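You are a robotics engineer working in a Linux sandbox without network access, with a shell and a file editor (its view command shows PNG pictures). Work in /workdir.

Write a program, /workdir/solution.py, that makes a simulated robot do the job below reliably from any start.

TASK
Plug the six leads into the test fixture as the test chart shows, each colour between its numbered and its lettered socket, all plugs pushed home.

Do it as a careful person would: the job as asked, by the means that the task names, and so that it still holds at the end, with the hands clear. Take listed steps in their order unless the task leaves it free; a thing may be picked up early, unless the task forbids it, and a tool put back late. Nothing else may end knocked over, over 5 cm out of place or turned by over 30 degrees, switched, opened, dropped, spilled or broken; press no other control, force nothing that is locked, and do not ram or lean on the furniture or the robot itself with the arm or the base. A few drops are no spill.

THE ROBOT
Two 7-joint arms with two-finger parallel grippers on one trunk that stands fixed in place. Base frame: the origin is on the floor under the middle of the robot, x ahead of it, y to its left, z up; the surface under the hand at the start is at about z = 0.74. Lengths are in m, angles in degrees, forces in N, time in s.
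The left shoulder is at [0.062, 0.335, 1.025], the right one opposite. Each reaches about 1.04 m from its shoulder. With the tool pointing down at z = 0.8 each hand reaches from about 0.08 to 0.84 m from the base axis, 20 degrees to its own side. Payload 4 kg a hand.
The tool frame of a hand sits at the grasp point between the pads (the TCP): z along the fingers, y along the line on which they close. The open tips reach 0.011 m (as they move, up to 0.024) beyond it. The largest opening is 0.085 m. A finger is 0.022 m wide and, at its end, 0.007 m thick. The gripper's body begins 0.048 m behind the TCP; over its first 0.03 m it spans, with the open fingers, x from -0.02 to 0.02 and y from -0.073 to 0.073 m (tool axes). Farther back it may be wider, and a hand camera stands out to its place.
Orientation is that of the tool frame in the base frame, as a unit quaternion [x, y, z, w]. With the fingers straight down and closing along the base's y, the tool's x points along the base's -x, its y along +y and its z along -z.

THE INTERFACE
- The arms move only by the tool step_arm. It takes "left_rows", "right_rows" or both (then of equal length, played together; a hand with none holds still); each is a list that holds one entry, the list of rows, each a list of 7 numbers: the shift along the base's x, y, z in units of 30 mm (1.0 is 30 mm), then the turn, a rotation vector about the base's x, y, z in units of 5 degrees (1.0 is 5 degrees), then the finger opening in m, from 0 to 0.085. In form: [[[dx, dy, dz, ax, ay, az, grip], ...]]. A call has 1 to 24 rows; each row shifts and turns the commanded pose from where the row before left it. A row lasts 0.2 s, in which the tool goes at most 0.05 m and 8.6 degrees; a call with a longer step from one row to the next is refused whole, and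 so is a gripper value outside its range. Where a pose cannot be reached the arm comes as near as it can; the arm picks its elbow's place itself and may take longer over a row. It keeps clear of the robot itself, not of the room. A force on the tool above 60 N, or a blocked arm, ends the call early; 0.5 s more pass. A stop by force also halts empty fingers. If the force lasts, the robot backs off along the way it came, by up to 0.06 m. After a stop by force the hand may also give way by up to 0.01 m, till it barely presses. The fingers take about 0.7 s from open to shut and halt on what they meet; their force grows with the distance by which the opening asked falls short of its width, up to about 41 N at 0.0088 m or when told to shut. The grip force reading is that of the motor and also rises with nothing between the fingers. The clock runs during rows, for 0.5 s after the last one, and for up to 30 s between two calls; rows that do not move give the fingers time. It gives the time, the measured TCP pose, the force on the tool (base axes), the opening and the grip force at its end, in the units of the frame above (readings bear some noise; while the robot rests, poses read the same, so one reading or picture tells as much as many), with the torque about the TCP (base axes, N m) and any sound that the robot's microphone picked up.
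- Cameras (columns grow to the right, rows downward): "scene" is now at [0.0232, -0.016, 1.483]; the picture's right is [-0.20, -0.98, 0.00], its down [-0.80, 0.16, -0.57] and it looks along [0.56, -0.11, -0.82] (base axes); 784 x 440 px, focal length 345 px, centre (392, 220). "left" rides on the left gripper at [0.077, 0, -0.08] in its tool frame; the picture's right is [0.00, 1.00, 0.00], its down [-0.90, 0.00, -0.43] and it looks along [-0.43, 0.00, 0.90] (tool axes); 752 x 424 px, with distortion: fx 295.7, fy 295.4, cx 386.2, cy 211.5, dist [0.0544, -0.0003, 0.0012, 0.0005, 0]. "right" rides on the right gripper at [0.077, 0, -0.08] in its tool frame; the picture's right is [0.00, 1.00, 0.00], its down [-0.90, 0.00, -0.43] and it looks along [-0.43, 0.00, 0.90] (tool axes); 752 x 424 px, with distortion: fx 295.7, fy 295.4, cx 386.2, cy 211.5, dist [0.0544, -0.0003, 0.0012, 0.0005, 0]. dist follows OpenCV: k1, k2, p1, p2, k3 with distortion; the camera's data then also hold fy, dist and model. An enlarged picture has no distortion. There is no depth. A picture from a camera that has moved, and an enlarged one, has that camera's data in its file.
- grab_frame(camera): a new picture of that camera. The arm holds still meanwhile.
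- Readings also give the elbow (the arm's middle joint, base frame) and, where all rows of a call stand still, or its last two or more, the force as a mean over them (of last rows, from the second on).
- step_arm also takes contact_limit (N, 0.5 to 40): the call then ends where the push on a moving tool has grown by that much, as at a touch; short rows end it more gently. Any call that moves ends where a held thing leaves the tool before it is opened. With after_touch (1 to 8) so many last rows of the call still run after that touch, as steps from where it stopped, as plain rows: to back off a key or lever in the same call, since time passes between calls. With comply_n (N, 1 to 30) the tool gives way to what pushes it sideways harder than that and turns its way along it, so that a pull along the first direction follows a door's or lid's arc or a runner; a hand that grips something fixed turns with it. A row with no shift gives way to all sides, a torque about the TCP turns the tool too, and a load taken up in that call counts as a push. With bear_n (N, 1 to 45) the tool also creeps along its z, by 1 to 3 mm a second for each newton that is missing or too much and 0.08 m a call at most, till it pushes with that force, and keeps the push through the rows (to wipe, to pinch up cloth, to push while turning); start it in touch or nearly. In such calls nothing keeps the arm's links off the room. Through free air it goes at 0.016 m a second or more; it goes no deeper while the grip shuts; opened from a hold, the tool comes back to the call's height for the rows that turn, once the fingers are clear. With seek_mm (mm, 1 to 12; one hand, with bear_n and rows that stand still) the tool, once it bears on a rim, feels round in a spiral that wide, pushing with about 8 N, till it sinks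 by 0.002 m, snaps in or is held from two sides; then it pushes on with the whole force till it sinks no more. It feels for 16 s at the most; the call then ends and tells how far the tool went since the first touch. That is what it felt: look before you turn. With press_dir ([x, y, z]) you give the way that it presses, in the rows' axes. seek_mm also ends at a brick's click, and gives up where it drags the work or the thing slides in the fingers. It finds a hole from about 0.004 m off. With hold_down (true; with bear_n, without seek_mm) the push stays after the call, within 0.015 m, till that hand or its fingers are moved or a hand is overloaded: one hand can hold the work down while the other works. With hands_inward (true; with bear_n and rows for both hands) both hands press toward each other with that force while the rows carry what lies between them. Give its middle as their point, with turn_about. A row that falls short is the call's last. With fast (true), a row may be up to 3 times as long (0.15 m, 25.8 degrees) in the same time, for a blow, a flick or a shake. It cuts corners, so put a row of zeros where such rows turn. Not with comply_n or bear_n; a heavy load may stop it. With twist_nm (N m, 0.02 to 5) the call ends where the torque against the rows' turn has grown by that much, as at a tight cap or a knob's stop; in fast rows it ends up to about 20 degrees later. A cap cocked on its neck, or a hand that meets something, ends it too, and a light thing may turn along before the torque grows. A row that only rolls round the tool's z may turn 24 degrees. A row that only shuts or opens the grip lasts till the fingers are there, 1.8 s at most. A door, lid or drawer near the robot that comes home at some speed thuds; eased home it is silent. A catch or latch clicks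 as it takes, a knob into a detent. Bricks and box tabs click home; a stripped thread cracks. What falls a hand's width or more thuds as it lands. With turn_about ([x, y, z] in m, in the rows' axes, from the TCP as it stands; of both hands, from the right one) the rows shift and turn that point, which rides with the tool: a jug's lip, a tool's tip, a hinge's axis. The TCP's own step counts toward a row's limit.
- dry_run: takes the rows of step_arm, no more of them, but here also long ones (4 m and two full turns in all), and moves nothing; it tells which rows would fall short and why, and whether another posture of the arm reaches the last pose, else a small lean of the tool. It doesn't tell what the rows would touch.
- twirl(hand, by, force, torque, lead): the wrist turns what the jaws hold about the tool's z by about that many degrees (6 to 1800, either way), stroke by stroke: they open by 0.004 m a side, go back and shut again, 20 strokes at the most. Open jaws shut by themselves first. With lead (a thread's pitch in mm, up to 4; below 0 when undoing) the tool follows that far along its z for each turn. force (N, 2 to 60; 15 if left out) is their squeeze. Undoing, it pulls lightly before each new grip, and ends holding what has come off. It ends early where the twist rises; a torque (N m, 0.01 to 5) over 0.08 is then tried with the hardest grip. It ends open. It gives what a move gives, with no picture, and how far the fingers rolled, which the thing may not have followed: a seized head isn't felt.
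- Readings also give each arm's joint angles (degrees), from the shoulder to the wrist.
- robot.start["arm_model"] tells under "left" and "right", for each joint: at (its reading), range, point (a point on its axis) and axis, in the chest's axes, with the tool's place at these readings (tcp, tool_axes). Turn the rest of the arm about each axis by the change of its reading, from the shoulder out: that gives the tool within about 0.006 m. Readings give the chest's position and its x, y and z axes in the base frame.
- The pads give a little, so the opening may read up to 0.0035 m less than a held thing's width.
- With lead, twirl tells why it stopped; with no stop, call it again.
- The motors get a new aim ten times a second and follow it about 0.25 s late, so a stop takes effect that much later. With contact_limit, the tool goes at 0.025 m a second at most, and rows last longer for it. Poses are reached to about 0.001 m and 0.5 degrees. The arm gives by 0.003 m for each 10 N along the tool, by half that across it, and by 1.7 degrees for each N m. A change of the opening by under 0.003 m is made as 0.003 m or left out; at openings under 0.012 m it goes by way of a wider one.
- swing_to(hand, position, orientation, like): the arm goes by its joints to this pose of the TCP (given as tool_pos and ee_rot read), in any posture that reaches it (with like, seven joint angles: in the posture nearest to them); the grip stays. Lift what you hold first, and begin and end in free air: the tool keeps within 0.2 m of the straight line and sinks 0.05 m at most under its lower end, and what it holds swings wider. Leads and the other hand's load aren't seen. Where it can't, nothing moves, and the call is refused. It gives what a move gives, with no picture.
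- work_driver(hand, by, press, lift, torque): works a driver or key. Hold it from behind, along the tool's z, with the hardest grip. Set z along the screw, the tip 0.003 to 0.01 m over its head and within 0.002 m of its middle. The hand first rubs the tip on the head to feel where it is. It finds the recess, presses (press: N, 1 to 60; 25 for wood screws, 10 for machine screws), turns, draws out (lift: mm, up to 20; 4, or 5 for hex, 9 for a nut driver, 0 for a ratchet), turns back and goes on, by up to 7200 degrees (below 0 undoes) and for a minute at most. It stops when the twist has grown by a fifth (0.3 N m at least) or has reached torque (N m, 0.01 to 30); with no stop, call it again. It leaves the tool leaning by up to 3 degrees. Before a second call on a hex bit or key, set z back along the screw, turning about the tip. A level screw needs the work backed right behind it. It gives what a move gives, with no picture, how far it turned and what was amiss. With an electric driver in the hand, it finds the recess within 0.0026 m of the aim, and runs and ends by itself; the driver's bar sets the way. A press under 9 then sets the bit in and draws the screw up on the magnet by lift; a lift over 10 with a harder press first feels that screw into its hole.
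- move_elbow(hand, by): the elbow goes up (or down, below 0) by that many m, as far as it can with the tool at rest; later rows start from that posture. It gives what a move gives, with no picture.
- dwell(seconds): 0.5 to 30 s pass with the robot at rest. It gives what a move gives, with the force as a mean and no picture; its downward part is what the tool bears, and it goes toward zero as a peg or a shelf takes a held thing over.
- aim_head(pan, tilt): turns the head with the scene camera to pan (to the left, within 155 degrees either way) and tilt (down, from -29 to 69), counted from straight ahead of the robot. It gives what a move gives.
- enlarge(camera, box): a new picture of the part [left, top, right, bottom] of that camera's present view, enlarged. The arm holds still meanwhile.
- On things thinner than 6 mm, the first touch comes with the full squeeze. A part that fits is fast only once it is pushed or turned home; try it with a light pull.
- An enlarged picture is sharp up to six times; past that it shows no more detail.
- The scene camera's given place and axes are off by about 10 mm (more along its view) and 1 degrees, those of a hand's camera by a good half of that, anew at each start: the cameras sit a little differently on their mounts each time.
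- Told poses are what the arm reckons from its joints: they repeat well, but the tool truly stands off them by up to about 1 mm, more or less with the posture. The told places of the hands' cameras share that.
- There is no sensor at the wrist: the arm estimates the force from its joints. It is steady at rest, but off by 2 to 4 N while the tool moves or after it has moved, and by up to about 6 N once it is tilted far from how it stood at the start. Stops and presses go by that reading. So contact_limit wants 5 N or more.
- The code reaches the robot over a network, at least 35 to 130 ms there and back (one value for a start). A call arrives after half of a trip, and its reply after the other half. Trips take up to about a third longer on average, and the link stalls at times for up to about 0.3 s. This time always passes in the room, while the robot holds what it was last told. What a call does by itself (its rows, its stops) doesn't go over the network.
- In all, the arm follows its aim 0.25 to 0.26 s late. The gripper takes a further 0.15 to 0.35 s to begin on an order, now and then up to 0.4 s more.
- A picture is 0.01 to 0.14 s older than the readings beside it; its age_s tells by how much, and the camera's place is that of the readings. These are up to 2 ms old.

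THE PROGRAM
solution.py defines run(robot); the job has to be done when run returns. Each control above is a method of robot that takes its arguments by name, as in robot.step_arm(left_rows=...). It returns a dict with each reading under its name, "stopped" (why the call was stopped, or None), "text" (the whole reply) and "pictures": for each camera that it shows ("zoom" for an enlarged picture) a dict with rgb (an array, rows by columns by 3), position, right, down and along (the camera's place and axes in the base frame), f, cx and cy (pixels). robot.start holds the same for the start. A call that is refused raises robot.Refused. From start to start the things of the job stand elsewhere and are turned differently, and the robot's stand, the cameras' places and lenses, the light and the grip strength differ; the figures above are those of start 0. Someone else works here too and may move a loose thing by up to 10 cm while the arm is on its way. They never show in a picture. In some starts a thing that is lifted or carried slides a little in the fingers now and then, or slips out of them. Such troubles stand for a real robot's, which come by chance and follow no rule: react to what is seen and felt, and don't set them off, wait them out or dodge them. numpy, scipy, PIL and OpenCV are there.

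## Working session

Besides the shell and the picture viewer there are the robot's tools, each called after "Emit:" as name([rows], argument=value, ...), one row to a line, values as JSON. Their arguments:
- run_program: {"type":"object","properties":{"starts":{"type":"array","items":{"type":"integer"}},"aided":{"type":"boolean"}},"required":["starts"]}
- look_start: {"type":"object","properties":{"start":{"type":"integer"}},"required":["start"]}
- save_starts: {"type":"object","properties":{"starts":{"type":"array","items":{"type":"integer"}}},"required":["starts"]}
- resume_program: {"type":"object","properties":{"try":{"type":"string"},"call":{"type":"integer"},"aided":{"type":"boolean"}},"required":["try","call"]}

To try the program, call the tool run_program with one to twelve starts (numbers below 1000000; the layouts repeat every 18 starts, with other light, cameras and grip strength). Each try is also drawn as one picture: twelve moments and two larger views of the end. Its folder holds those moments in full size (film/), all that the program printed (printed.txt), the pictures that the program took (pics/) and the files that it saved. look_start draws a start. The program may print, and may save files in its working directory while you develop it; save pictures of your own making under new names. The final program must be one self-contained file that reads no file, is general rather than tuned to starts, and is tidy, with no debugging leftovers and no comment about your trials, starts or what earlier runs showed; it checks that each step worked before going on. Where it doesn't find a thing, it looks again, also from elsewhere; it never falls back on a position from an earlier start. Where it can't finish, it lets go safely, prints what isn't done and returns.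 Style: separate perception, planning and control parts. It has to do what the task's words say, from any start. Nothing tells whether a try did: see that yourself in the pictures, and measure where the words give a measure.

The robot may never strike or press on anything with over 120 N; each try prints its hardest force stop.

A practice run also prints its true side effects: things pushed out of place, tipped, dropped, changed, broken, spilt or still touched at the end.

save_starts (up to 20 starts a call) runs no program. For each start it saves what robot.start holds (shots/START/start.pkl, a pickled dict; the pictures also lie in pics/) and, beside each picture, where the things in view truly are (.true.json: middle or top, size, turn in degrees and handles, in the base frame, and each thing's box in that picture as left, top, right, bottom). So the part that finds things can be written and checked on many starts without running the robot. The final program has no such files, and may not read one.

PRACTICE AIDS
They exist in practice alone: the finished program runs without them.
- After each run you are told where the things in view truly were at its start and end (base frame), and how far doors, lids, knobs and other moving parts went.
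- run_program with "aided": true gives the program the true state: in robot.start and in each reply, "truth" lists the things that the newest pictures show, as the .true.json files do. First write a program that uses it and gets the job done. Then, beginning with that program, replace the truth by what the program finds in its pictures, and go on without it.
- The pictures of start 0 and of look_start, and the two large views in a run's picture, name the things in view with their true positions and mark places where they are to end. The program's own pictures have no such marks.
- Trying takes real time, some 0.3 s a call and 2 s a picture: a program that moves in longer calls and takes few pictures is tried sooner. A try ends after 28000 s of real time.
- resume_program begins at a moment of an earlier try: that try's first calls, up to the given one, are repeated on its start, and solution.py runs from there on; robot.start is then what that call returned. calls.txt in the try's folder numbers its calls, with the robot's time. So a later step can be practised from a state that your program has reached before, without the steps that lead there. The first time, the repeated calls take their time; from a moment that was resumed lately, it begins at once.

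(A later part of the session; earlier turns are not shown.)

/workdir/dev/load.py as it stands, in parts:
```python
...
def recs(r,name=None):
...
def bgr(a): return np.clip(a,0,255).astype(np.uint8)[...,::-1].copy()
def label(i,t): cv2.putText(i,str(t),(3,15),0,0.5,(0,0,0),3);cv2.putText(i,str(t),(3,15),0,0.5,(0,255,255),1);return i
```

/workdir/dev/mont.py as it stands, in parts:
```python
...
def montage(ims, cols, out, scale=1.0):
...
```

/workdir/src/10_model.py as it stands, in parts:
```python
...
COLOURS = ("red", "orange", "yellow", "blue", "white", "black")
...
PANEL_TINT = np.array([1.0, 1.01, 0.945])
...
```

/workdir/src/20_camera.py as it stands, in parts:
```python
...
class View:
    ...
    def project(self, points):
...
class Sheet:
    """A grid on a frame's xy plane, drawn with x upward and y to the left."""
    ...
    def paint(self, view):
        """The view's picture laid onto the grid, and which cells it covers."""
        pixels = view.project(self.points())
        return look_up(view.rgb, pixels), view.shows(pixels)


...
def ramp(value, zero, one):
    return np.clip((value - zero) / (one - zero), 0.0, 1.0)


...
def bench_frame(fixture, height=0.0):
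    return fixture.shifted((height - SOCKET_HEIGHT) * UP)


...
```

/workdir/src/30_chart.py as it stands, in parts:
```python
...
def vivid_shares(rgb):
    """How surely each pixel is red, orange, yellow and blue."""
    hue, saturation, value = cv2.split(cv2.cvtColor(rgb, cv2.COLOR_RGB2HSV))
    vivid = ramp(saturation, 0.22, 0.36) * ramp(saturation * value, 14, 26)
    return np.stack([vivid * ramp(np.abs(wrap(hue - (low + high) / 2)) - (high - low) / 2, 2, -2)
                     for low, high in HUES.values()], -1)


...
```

```bash
cd /workdir && cat dev/hook.py dev/hook2.py dev/collect.py dev/load.py
```

```text
# ---- development recorder
import pickle as _pickle, dataclasses as _dc, time as _time, traceback as _tb
np.set_printoptions(precision=4, suppress=True, linewidth=200)
_S = dict(n=0, calls=0, clock=0.0, truth=None)
def log(*a): print(f"[{_S['calls']} {_S['clock']:.0f}s]", *a, file=open('log.txt', 'a'))
def _plain(o):
    if isinstance(o, dict):
        return {k: _plain(v) for k, v in o.items() if k != 'rgb'}
    if isinstance(o, (list, tuple, set)): return type(o)(_plain(v) for v in o)
    if type(o).__name__ == 'View': return {'__c': 'View', **_plain({k: v for k, v in vars(o).items() if k in ('picture','balance','centre','axes','focal','middle','size')})}
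    if isinstance(o, np.ndarray) and o.size > 3000000: return None
    if type(o).__name__ in globals() and hasattr(o, '__dict__'): return {'__c': type(o).__name__, **_plain(vars(o))}
    if callable(o): return None
    return o
def record(name, *o):
    with open('rec.pkl', 'ab') as f: _pickle.dump((name, _S['calls'], _plain(o), _S['truth']), f)
def _watch(name, say=None):
    if name not in globals(): return
    fn = globals()[name]
    def g(*a, **k):
        t = _time.time()
        try: r = fn(*a, **k)
        except Exception as e:
            record(name, a, k, None); log(name, 'raised', repr(e)); raise
        record(name, a, k, r)
        if say: log(name, say(a, r), f'({_time.time() - t:.1f}s)')
        return r
    globals()[name] = g
class _Spy:
    def __init__(s, r): s._r = r; s.start = r.start; s.Refused = r.Refused
    def __getattr__(s, n):
        def f(**k):
            try: rep = getattr(s._r, n)(**k)
            except s.Refused as e:
                log('REFUSED', n, e); raise
            _S['calls'] += 1; _S['clock'] = rep.get('clock', _S['clock']); _S['truth'] = rep.get('truth', _S['truth'])
            for p in rep['pictures'].values(): p['n'] = _S['n']; _S['n'] += 1
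            x = [l for l in rep['text'].split('\n') if not l.startswith(('left_', 'right_', 'chest', 'head ', 'clock', 'left joints', 'right joints', 'taken', 'every row')) and 'times; it' not in l]
            if x: log('  ', n, ' | '.join(x).replace('; the commanded pose is now the measured one', '')[:260])
            return rep
        return f
def _f(fr): return 'None' if fr is None else f"({fr.origin[0]*1000:.1f} {fr.origin[1]*1000:.1f} {fr.origin[2]*1000:.1f} | {fr.yaw:.1f} {fr.pitch:.1f} {fr.roll:.1f})"
def _p(p): return 'None' if p is None else f"{p.colour} {p.kind} {_f(p.frame)} q{p.quality:.2f}"
_watch('calibrate', lambda a, r: f"mount {np.round(r[0]*1000,1)} {_f(r[1])} err {r[2]:.2f} n {len(a[0])}")
_run = run
def run(robot):
    t = _time.time()
    try: _run(_Spy(robot))
    except Exception:
        log(_tb.format_exc()); raise
    log('real', round(_time.time() - t))
def run(robot):
    j=Job(robot)
    for h in HANDS:
        j.park(h);log(h,j.arms[h].joints,_f(j.arms[h].pose))
    j.locate_fixture()
    for h in HANDS:
        j.calibrate_hand(h);log(j.cameras[h].balance,j.arms[h].joints);j.arms[h].move(park_pose(h));log(j.arms[h].joints)
    a,b=j.fixture_for.values();j.fixture=Frame((a.origin+b.origin)/2,(a.yaw+b.yaw)/2)
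    j.locate_fixture();fx=j.fixture;log(j.head.balance)
    record('survey',fx,[j.head.look_at(bench_frame(fx).outer(box_part((-0.42,0.0),ys,(0,)))) for ys in((-0.02,0.52),(-0.52,0.02))])
    j.head.look();T={t['name']:t for t in _S['truth']}
    v=j.head.turn_to(fx.outer([0.22,0,0.2]))
    record('chart',fx,v,j.head.look_at(fx.outer(box_part((0.22,),(-0.38,0.38),(0.0,0.42)))))
    for h,names in [('left',['red two-pin plug','white two-pin plug','white barrel plug','orange barrel plug']),('right',['yellow two-pin plug','black two-pin plug','black barrel plug'])]:
        arm=j.arms[h]
        for n in names:
            P=np.array(T[n]['centre']);views=[]
            for pose in close_look_poses(j.reach[h],fx,P):
                arm.move(pose);views.append(j.cameras[h].look_at(P+box_part((-0.055,0.055),(-0.06,0.06),(0,))))
            record('close',j.fixture_for[h],views,n,T[n])
        arm.move(park_pose(h))
import pickle,sys,glob,time,os
exec(''.join(open(f).read() for f in sorted(glob.glob('/workdir/src/*.py'))))
sys.path.insert(0,'/workdir/dev');from mont import montage
np.set_printoptions(precision=4,suppress=True,linewidth=170)
def _f(fr): return 'None' if fr is None else f"({fr.origin[0]*1000:.1f} {fr.origin[1]*1000:.1f} {fr.origin[2]*1000:.1f} | {fr.yaw:.1f} {fr.pitch:.1f} {fr.roll:.1f})"
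fmt=_f
def fp(p): return 'None' if p is None else f"{p.colour} {p.kind} {_f(p.frame)} q{p.quality:.2f}"
class Pic(dict):
    def __missing__(s,k):
        if k!='rgb':raise KeyError(k)
        s['rgb']=cv2.imread(s['file'])[...,::-1].copy();return s['rgb']
def rundir(r): return f'/workdir/runs/{r}'
def recs(r,name=None):
    d=rundir(r);files=sorted((f for f in glob.glob(d+'/pics/*.png') if not os.path.basename(f).startswith('000')),key=lambda f:int(os.path.basename(f).split('_')[0]))
    def un(o):
        if isinstance(o,dict):
            if '__c' in o:
                x=object.__new__(globals()[o['__c']]);x.__dict__.update({k:un(v) for k,v in o.items() if k!='__c'});return x
            if 'along' in o and 'n' in o: return Pic(o,file=files[o['n']] if o['n']<len(files) else None)
            return {k:un(v) for k,v in o.items()}
        if isinstance(o,(list,tuple,set)):return type(o)(un(v) for v in o)
        return o
    with open(d+'/rec.pkl','rb') as f:
        while True:
            try:n,c,o,t=pickle.load(f)
            except EOFError:return
            if name is None or n==name or n in name.split(','): yield n,c,un(o),{x['name']:x for x in t or []}
def bgr(a): return np.clip(a,0,255).astype(np.uint8)[...,::-1].copy()
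def label(i,t): cv2.putText(i,str(t),(3,15),0,0.5,(0,0,0),3);cv2.putText(i,str(t),(3,15),0,0.5,(0,255,255),1);return i
```

```bash
cd /workdir/dev && cat v1.py mont.py && cat > v2.py <<'E'
from load import *
ims=[]
for r in ['007_start4','007_start13']:
    for n,c,(fx,views),T in recs(r,'survey'):
        sh=Sheet(bench_frame(fx,0.005),(-0.42,0.02),(-0.5,0.5),0.0007)
        out=0
        im=np.zeros(sh.shape+(3,),np.float32)
        for v in views:
            v.balance=v.balance*PANEL_TINT/PANEL_TINT.mean()
            rgb,seen=sh.paint(v); im[seen]=rgb[seen]; print(v.size,v.focal,v.centre)
        ims.append(label(bgr(im),r))
cv2.imwrite('m1.png',np.vstack(ims))
ims=[]
for n,c,(fx,views,name,t),T in list(recs('007_start13','close'))[:4]:
    for v in views: ims.append(label(bgr(v.rgb),name)); print(v.size,v.focal)
montage(ims,3,'m2.png',0.6)
E
python3 v2.py
```

```text
from load import *
a=[];b=[]
for s in (4,11,13,16,3,14):
    for n,c,o,T in recs(f'007_start{s}','chart'): a.append(label(bgr(o[2].rgb),s))
    for n,c,(fx,vs),T in recs(f'007_start{s}','survey'):
        if s in(4,13,3):
            sh=Sheet(bench_frame(fx,0.0065),(-0.45,0.02),(-0.6,0.6),0.0008)
            (l,sl),(r,sr)=[sh.paint(v) for v in vs];l[:,750:]=(r*sr[...,None])[:,750:];l[:,:750]*=sl[:,:750,None];b.append(bgr(l))
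montage(a,3,'dev/m1.png',0.66);montage(b,1,'dev/m2.png')
import sys, cv2, numpy as np
def montage(ims, cols, out, scale=1.0):
    h=max(i.shape[0] for i in ims); w=max(i.shape[1] for i in ims)
    rows=(len(ims)+cols-1)//cols
    M=np.zeros((rows*h,cols*w,3),np.uint8)
    for k,i in enumerate(ims):
        if i.ndim==2: i=cv2.cvtColor(i,cv2.COLOR_GRAY2BGR)
        r,c=divmod(k,cols); M[r*h:r*h+i.shape[0],c*w:c*w+i.shape[1]]=i
    if scale!=1: M=cv2.resize(M,None,fx=scale,fy=scale,interpolation=cv2.INTER_AREA if scale<1 else cv2.INTER_CUBIC)
    cv2.imwrite(out,M)
if __name__=='__main__':
    out=sys.argv[1]; cols=int(sys.argv[2]); sc=float(sys.argv[3])
    ims=[]
    for f in sys.argv[4:]:
        i=cv2.imread(f); cv2.putText(i,f.split('/')[-1],(3,14),0,0.5,(0,255,255),1); ims.append(i)
    montage(ims,cols,out,sc)
[784 440] [934.6 934.6] [0.0084 0.0052 1.4991]
[784 440] [899.7 899.7] [0.0084 0.0052 1.4991]
[784 440] [892.7 892.7] [0.0238 0.0005 1.474 ]
[784 440] [886.8 886.8] [0.0238 0.0005 1.474 ]
[752 421] [733.6 733.6]
[752 421] [729.9 729.9]
[752 421] [838.3 838.3]
[752 421] [737.7 737.7]
[752 421] [742.2 742.2]
[752 421] [844.1 844.1]
[752 421] [737.7 737.7]
[752 421] [742.2 742.2]
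[752 421] [843.7 843.7]
[752 421] [733.6 733.6]
[752 421] [729.5 729.5]
[752 421] [844.1 844.1]
```

View /workdir/dev/m1.png

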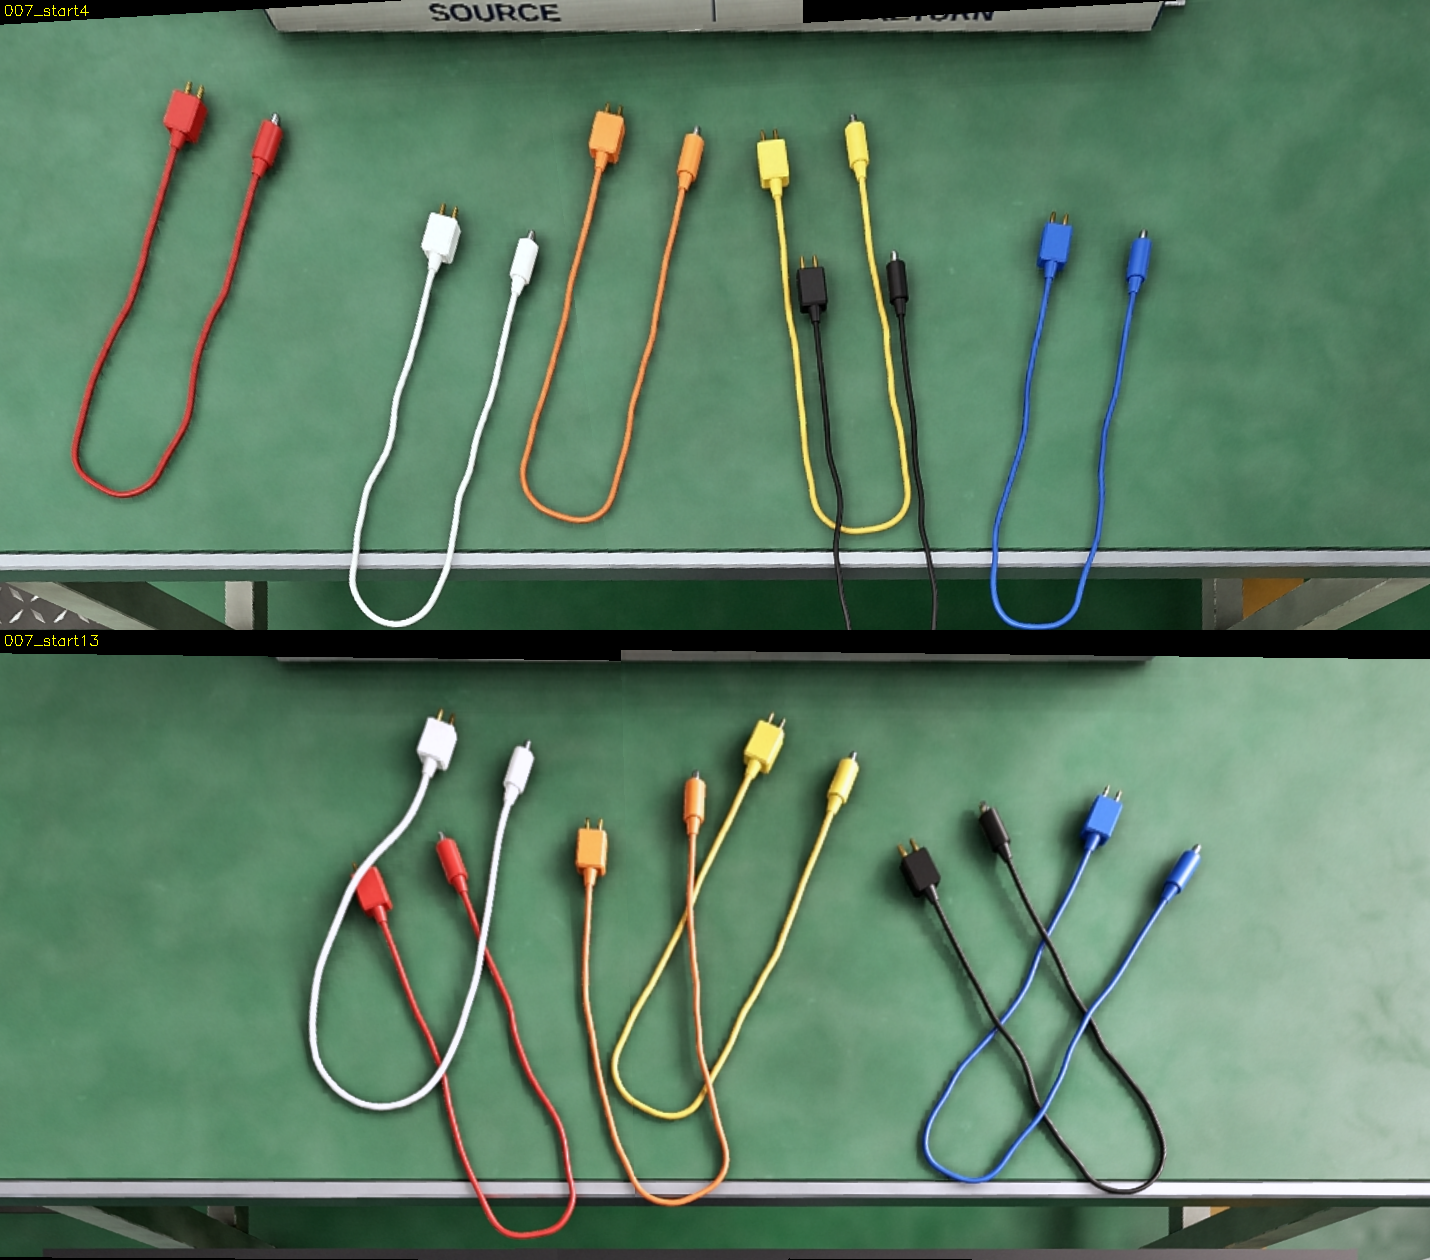

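View /workdir/dev/m2.png

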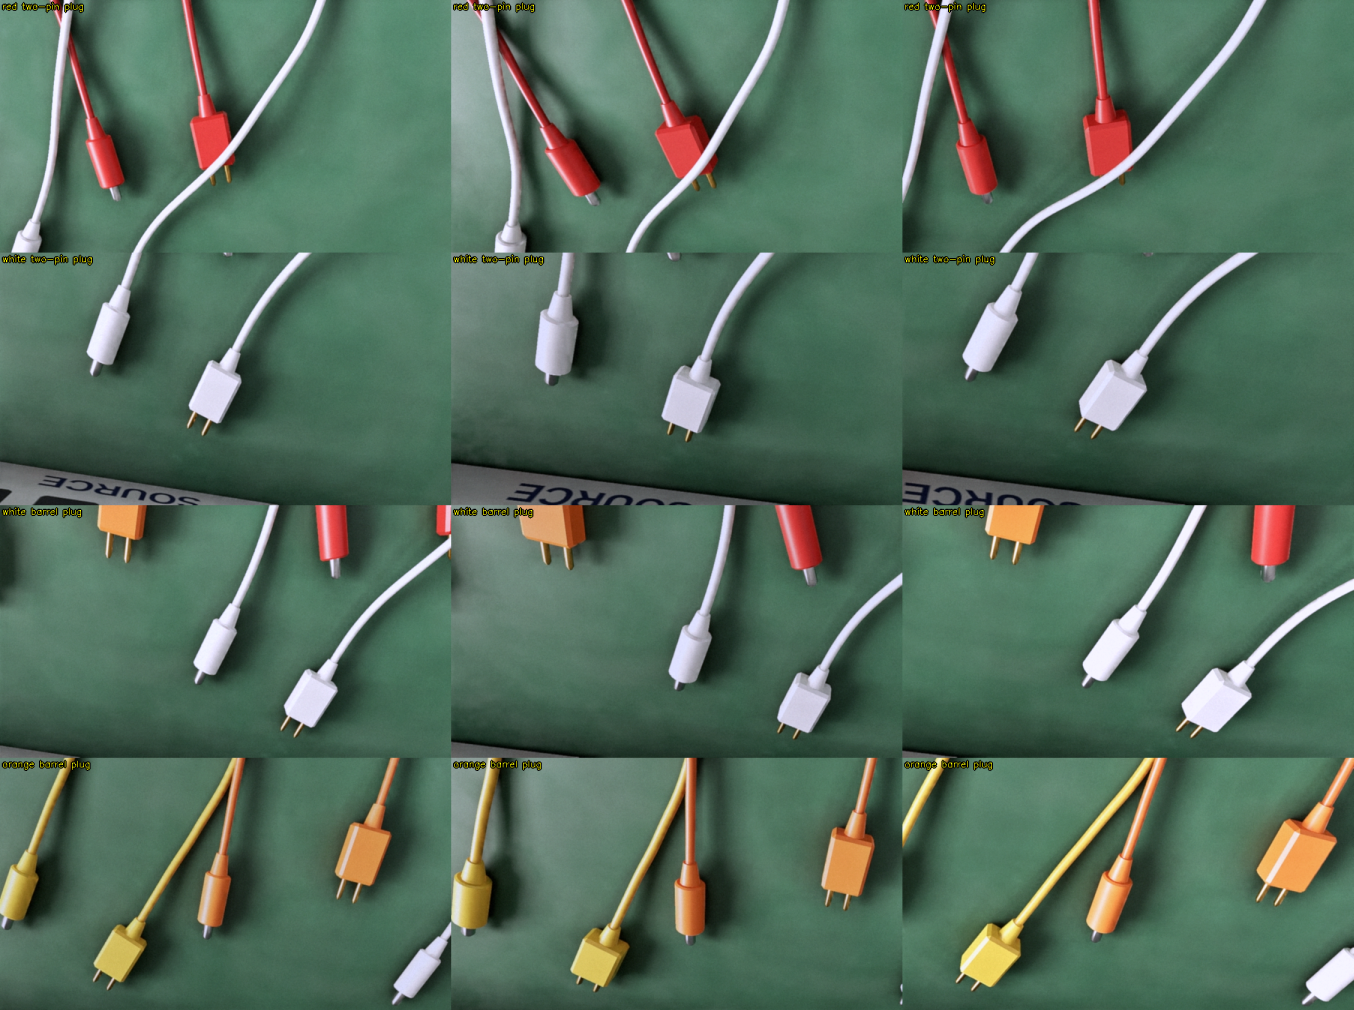

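```bash
cd /workdir && cat > src/40_leads.py <<'E'


# ======================================================================================
# Perception: the leads
# ======================================================================================

MAT = len(COLOURS)  # the share of the bench's green mat follows those of the colours


def colour_shares(rgb):
    """How surely each pixel has each lead's colour, and how surely it is the mat."""
    vivid = vivid_shares(rgb)
    plain = 1 - vivid.sum(-1).clip(0, 1)
    red, green, blue = np.moveaxis(cv2.GaussianBlur(rgb, (0, 0), 0.8), -1, 0)
    greenness = (green - 0.6 * red - 0.4 * blue) / (green + 12)
    light = rgb.mean(-1)
    sure = (plain > 0.9) & (greenness > 0.035) & (light > 20)
    mat_green, mat_light = (local_level(value, sure) for value in (greenness, light))
    ratio = light / mat_light
    grey = ramp(greenness / mat_green, 0.6, 0.35)
    white = plain * grey * ramp(ratio, 1.0, 1.25)
    black = plain * grey * ramp(ratio, 0.95, 0.7)
    return np.dstack([vivid, white, black, plain * (1 - grey)]).astype(np.float32)


def local_level(value, mask, shrink=12):
    """The value that is typical of the masked pixels round each pixel."""
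    size = tuple(np.array(value.shape[::-1]) // shrink + 1)
    weight, total = (cv2.resize(np.float32(a), size, interpolation=cv2.INTER_AREA) for a in (mask, value * mask))
    if weight.max() <= 0.5:
        return np.full_like(value, max(value.mean(), 0.1))
    nearest = ndimage.distance_transform_edt(weight <= 0.5, return_distances=False, return_indices=True)
    level = ndimage.median_filter((total / np.maximum(weight, 0.5))[tuple(nearest)], 7, mode="nearest")
    return cv2.resize(level, value.shape[::-1])
E
cd dev && cat > v3.py <<'E'
from load import *
PAL=np.array([[230,30,30],[255,140,0],[240,230,30],[30,80,255],[255,255,255],[0,0,0],[40,150,70]],np.float32)
def show(s): return bgr(s@PAL+(1-s.sum(-1,keepdims=True)).clip(0,1)*np.array([200,0,200]))
if __name__=='__main__':
  ims=[]
  for r in [4,11,13,16,3,14]:
    for n,c,(fx,views),T in recs(f'007_start{r}','survey'):
        for v in views:
            v.balance=v.balance*PANEL_TINT/PANEL_TINT.mean()
            ims.append(label(show(colour_shares(v.rgb)),r))
  montage(ims[4:],2,'m1.png',1)
  ims=[]
  for r in [4,11,13,16,3,14]:
    for n,c,(fx,views,name,t),T in recs(f'007_start{r}','close'):
        if name in('black two-pin plug',):
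            for v in views[1:2]:
                v.balance=v.balance*PANEL_TINT/PANEL_TINT.mean()
                ims+= [label(bgr(v.rgb),r)[60:-60,150:-150],show(colour_shares(v.rgb))[60:-60,150:-150]]
  montage(ims,4,'m2.png',0.85)
E
python3 v3.py
```

```text
(no output)
```

View /workdir/dev/m1.png

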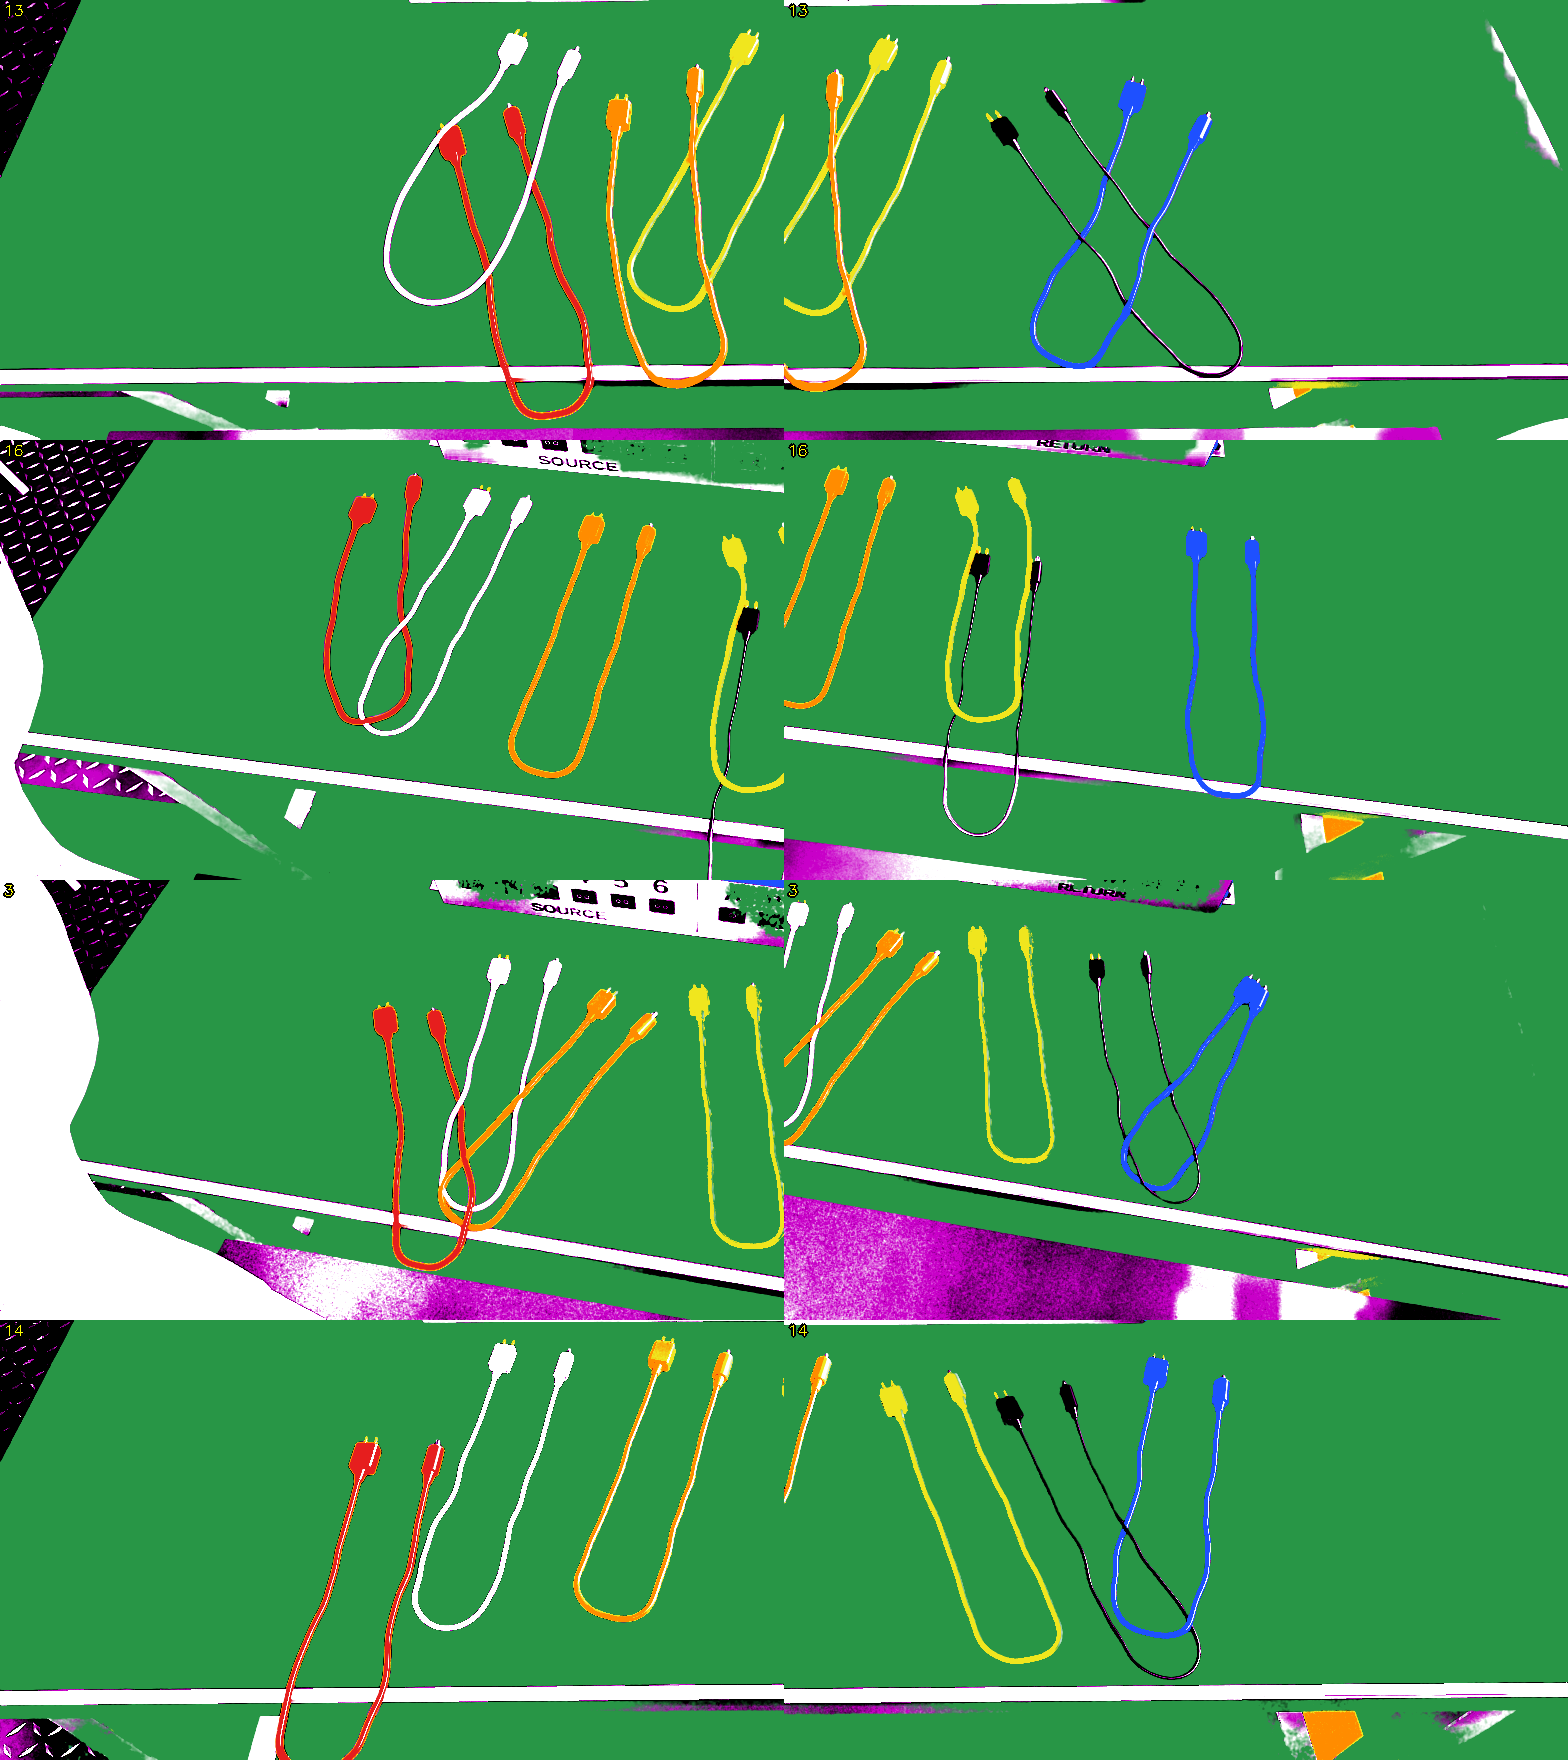

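View /workdir/dev/m2.png

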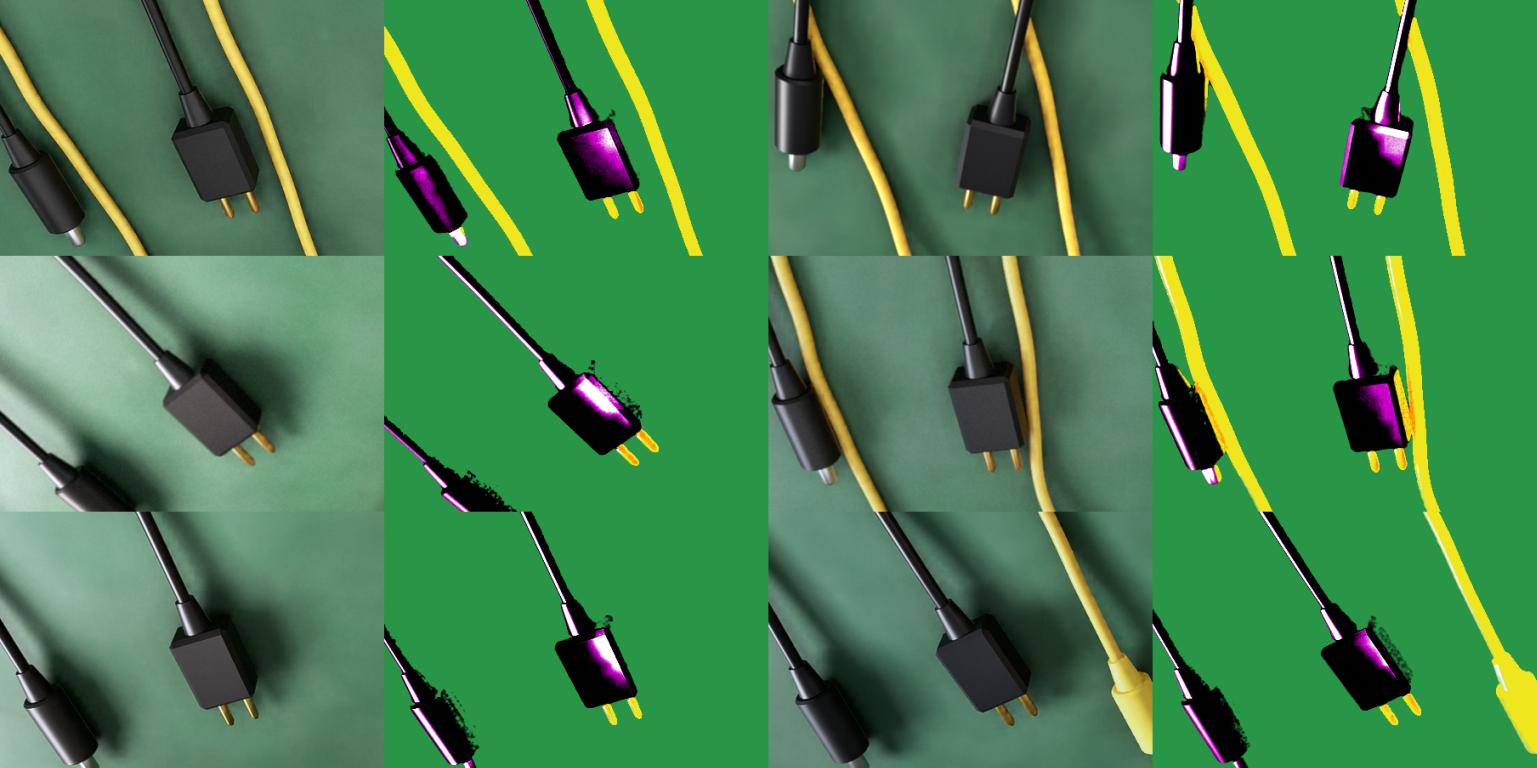

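```bash
cd /workdir/dev && cat > v4.py <<'E'
from load import *
for r in [13,3]:
    for n,c,(fx,views,name,t),T in recs(f'007_start{r}','close'):
        if name in('black two-pin plug','white two-pin plug','red two-pin plug'):
            v=views[1];v.balance=v.balance*PANEL_TINT/PANEL_TINT.mean()
            u,w=v.project(t['centre']).astype(int)
            rgb=cv2.GaussianBlur(v.rgb,(0,0),0.8)
            print(r,name,' '.join('%d,%d,%d'%tuple(rgb[w,x]) for x in range(u-60,u+100,5)))
E
python3 v4.py
```

```text
13 red two-pin plug 88,123,97 86,121,95 86,119,93 147,116,96 224,78,72 227,74,70 227,75,70 227,73,67 229,76,70 226,72,67 228,74,69 228,73,69 230,75,70 229,73,69 230,74,69 226,73,67 154,28,23 208,183,193 246,250,264 236,237,247 191,191,191 44,49,40 22,35,23 27,43,30 27,44,30 30,48,34 34,54,39 34,55,40 36,59,42 34,59,42 39,64,46 42,68,50
13 white two-pin plug 69,96,77 68,95,74 64,88,69 79,98,85 225,229,244 214,214,222 211,211,217 211,210,217 210,209,217 207,208,215 209,208,215 209,208,214 209,208,215 207,206,213 212,210,218 206,207,214 210,210,216 212,211,218 140,141,141 96,104,99 11,25,14 13,26,16 17,33,23 19,35,23 19,37,25 20,38,25 22,41,29 24,42,29 25,44,32 26,47,33 32,53,39 38,61,46
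13 black two-pin plug 132,174,146 130,168,141 100,111,100 87,83,82 87,80,82 85,79,80 87,82,82 84,78,78 83,79,80 83,78,81 81,75,76 83,77,77 81,76,78 81,76,77 82,76,77 82,77,77 80,76,77 77,70,72 34,31,29 32,29,29 8,9,7 5,7,5 21,35,23 39,59,43 42,66,50 47,73,56 48,75,56 49,76,56 47,73,55 56,84,64 65,96,74 75,114,88
3 red two-pin plug 85,120,96 80,115,91 80,113,92 96,103,81 234,91,86 236,80,77 235,79,76 236,80,78 235,78,77 235,78,75 233,76,72 235,77,72 234,77,72 234,74,71 234,75,70 235,77,73 207,59,56 166,36,33 119,15,10 107,12,8 111,15,11 104,19,12 25,26,16 28,40,26 33,50,35 39,58,42 41,61,45 45,64,48 46,68,50 48,69,52 50,73,58 53,79,62
3 white two-pin plug 68,98,79 67,98,79 65,94,76 61,89,70 65,93,74 174,194,201 221,233,245 218,226,239 220,225,236 216,225,236 217,225,235 215,222,233 217,224,234 218,225,235 214,221,232 218,227,238 219,227,238 219,226,237 168,172,170 125,127,122 115,118,109 53,60,52 24,37,26 25,40,29 25,43,30 30,50,33 29,49,33 31,51,36 34,55,40 35,56,41 34,55,39 37,62,44
3 black two-pin plug 106,146,119 101,140,116 101,138,114 104,135,116 72,70,71 71,68,69 70,67,69 70,66,68 71,68,70 72,69,71 71,68,69 72,68,70 72,69,70 70,68,68 71,68,69 70,67,69 68,65,66 15,13,11 12,13,11 4,9,4 6,11,6 14,24,15 21,35,23 27,44,30 31,50,36 35,56,39 41,62,45 47,71,53 53,78,60 59,87,66 67,99,77 77,110,87
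```

```bash
cd /workdir && ls runs/004_start0/pics | tr '\n' ' '; echo; python3 dev/mont.py dev/m1.png 4 0.45 $(ls runs/004_start0/pics/*zoom*.png | head -12)
```

```text
000_left.json 000_left.png 000_right.json 000_right.png 000_scene.json 000_scene.png 005_left.json 005_left.png 008_zoom.json 008_zoom.png 011_zoom.json 011_zoom.png 016_left.json 016_left.png 018_zoom.json 018_zoom.png 020_zoom.json 020_zoom.png 022_zoom.json 022_zoom.png 024_zoom.json 024_zoom.png 026_zoom.json 026_zoom.png 029_zoom.json 029_zoom.png 031_zoom.json 031_zoom.png 033_zoom.json 033_zoom.png 035_zoom.json 035_zoom.png 038_zoom.json 038_zoom.png 040_zoom.json 040_zoom.png 042_zoom.json 042_zoom.png 044_zoom.json 044_zoom.png 046_zoom.json 046_zoom.png 049_zoom.json 049_zoom.png 054_left.json 054_left.png 058_left.json 058_left.png 062_zoom.json 062_zoom.png 065_zoom.json 065_zoom.png 070_left.json 070_left.png 071_zoom.json 071_zoom.png 073_zoom.json 073_zoom.png 075_zoom.json 075_zoom.png 078_zoom.json 078_zoom.png 080_zoom.json 080_zoom.png 082_zoom.json 082_zoom.png 084_zoom.json 084_zoom.png 087_zoom.json 087_zoom.png 089_zoom.json 089_zoom.png 091_zoom.json 091_zoom.png 093_zoom.json 093_zoom.png 095_zoom.json 095_zoom.png 098_zoom.json 098_zoom.png 100_zoom.json 100_zoom.png 102_zoom.json 102_zoom.png 107_left.json 107_left.png 
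```

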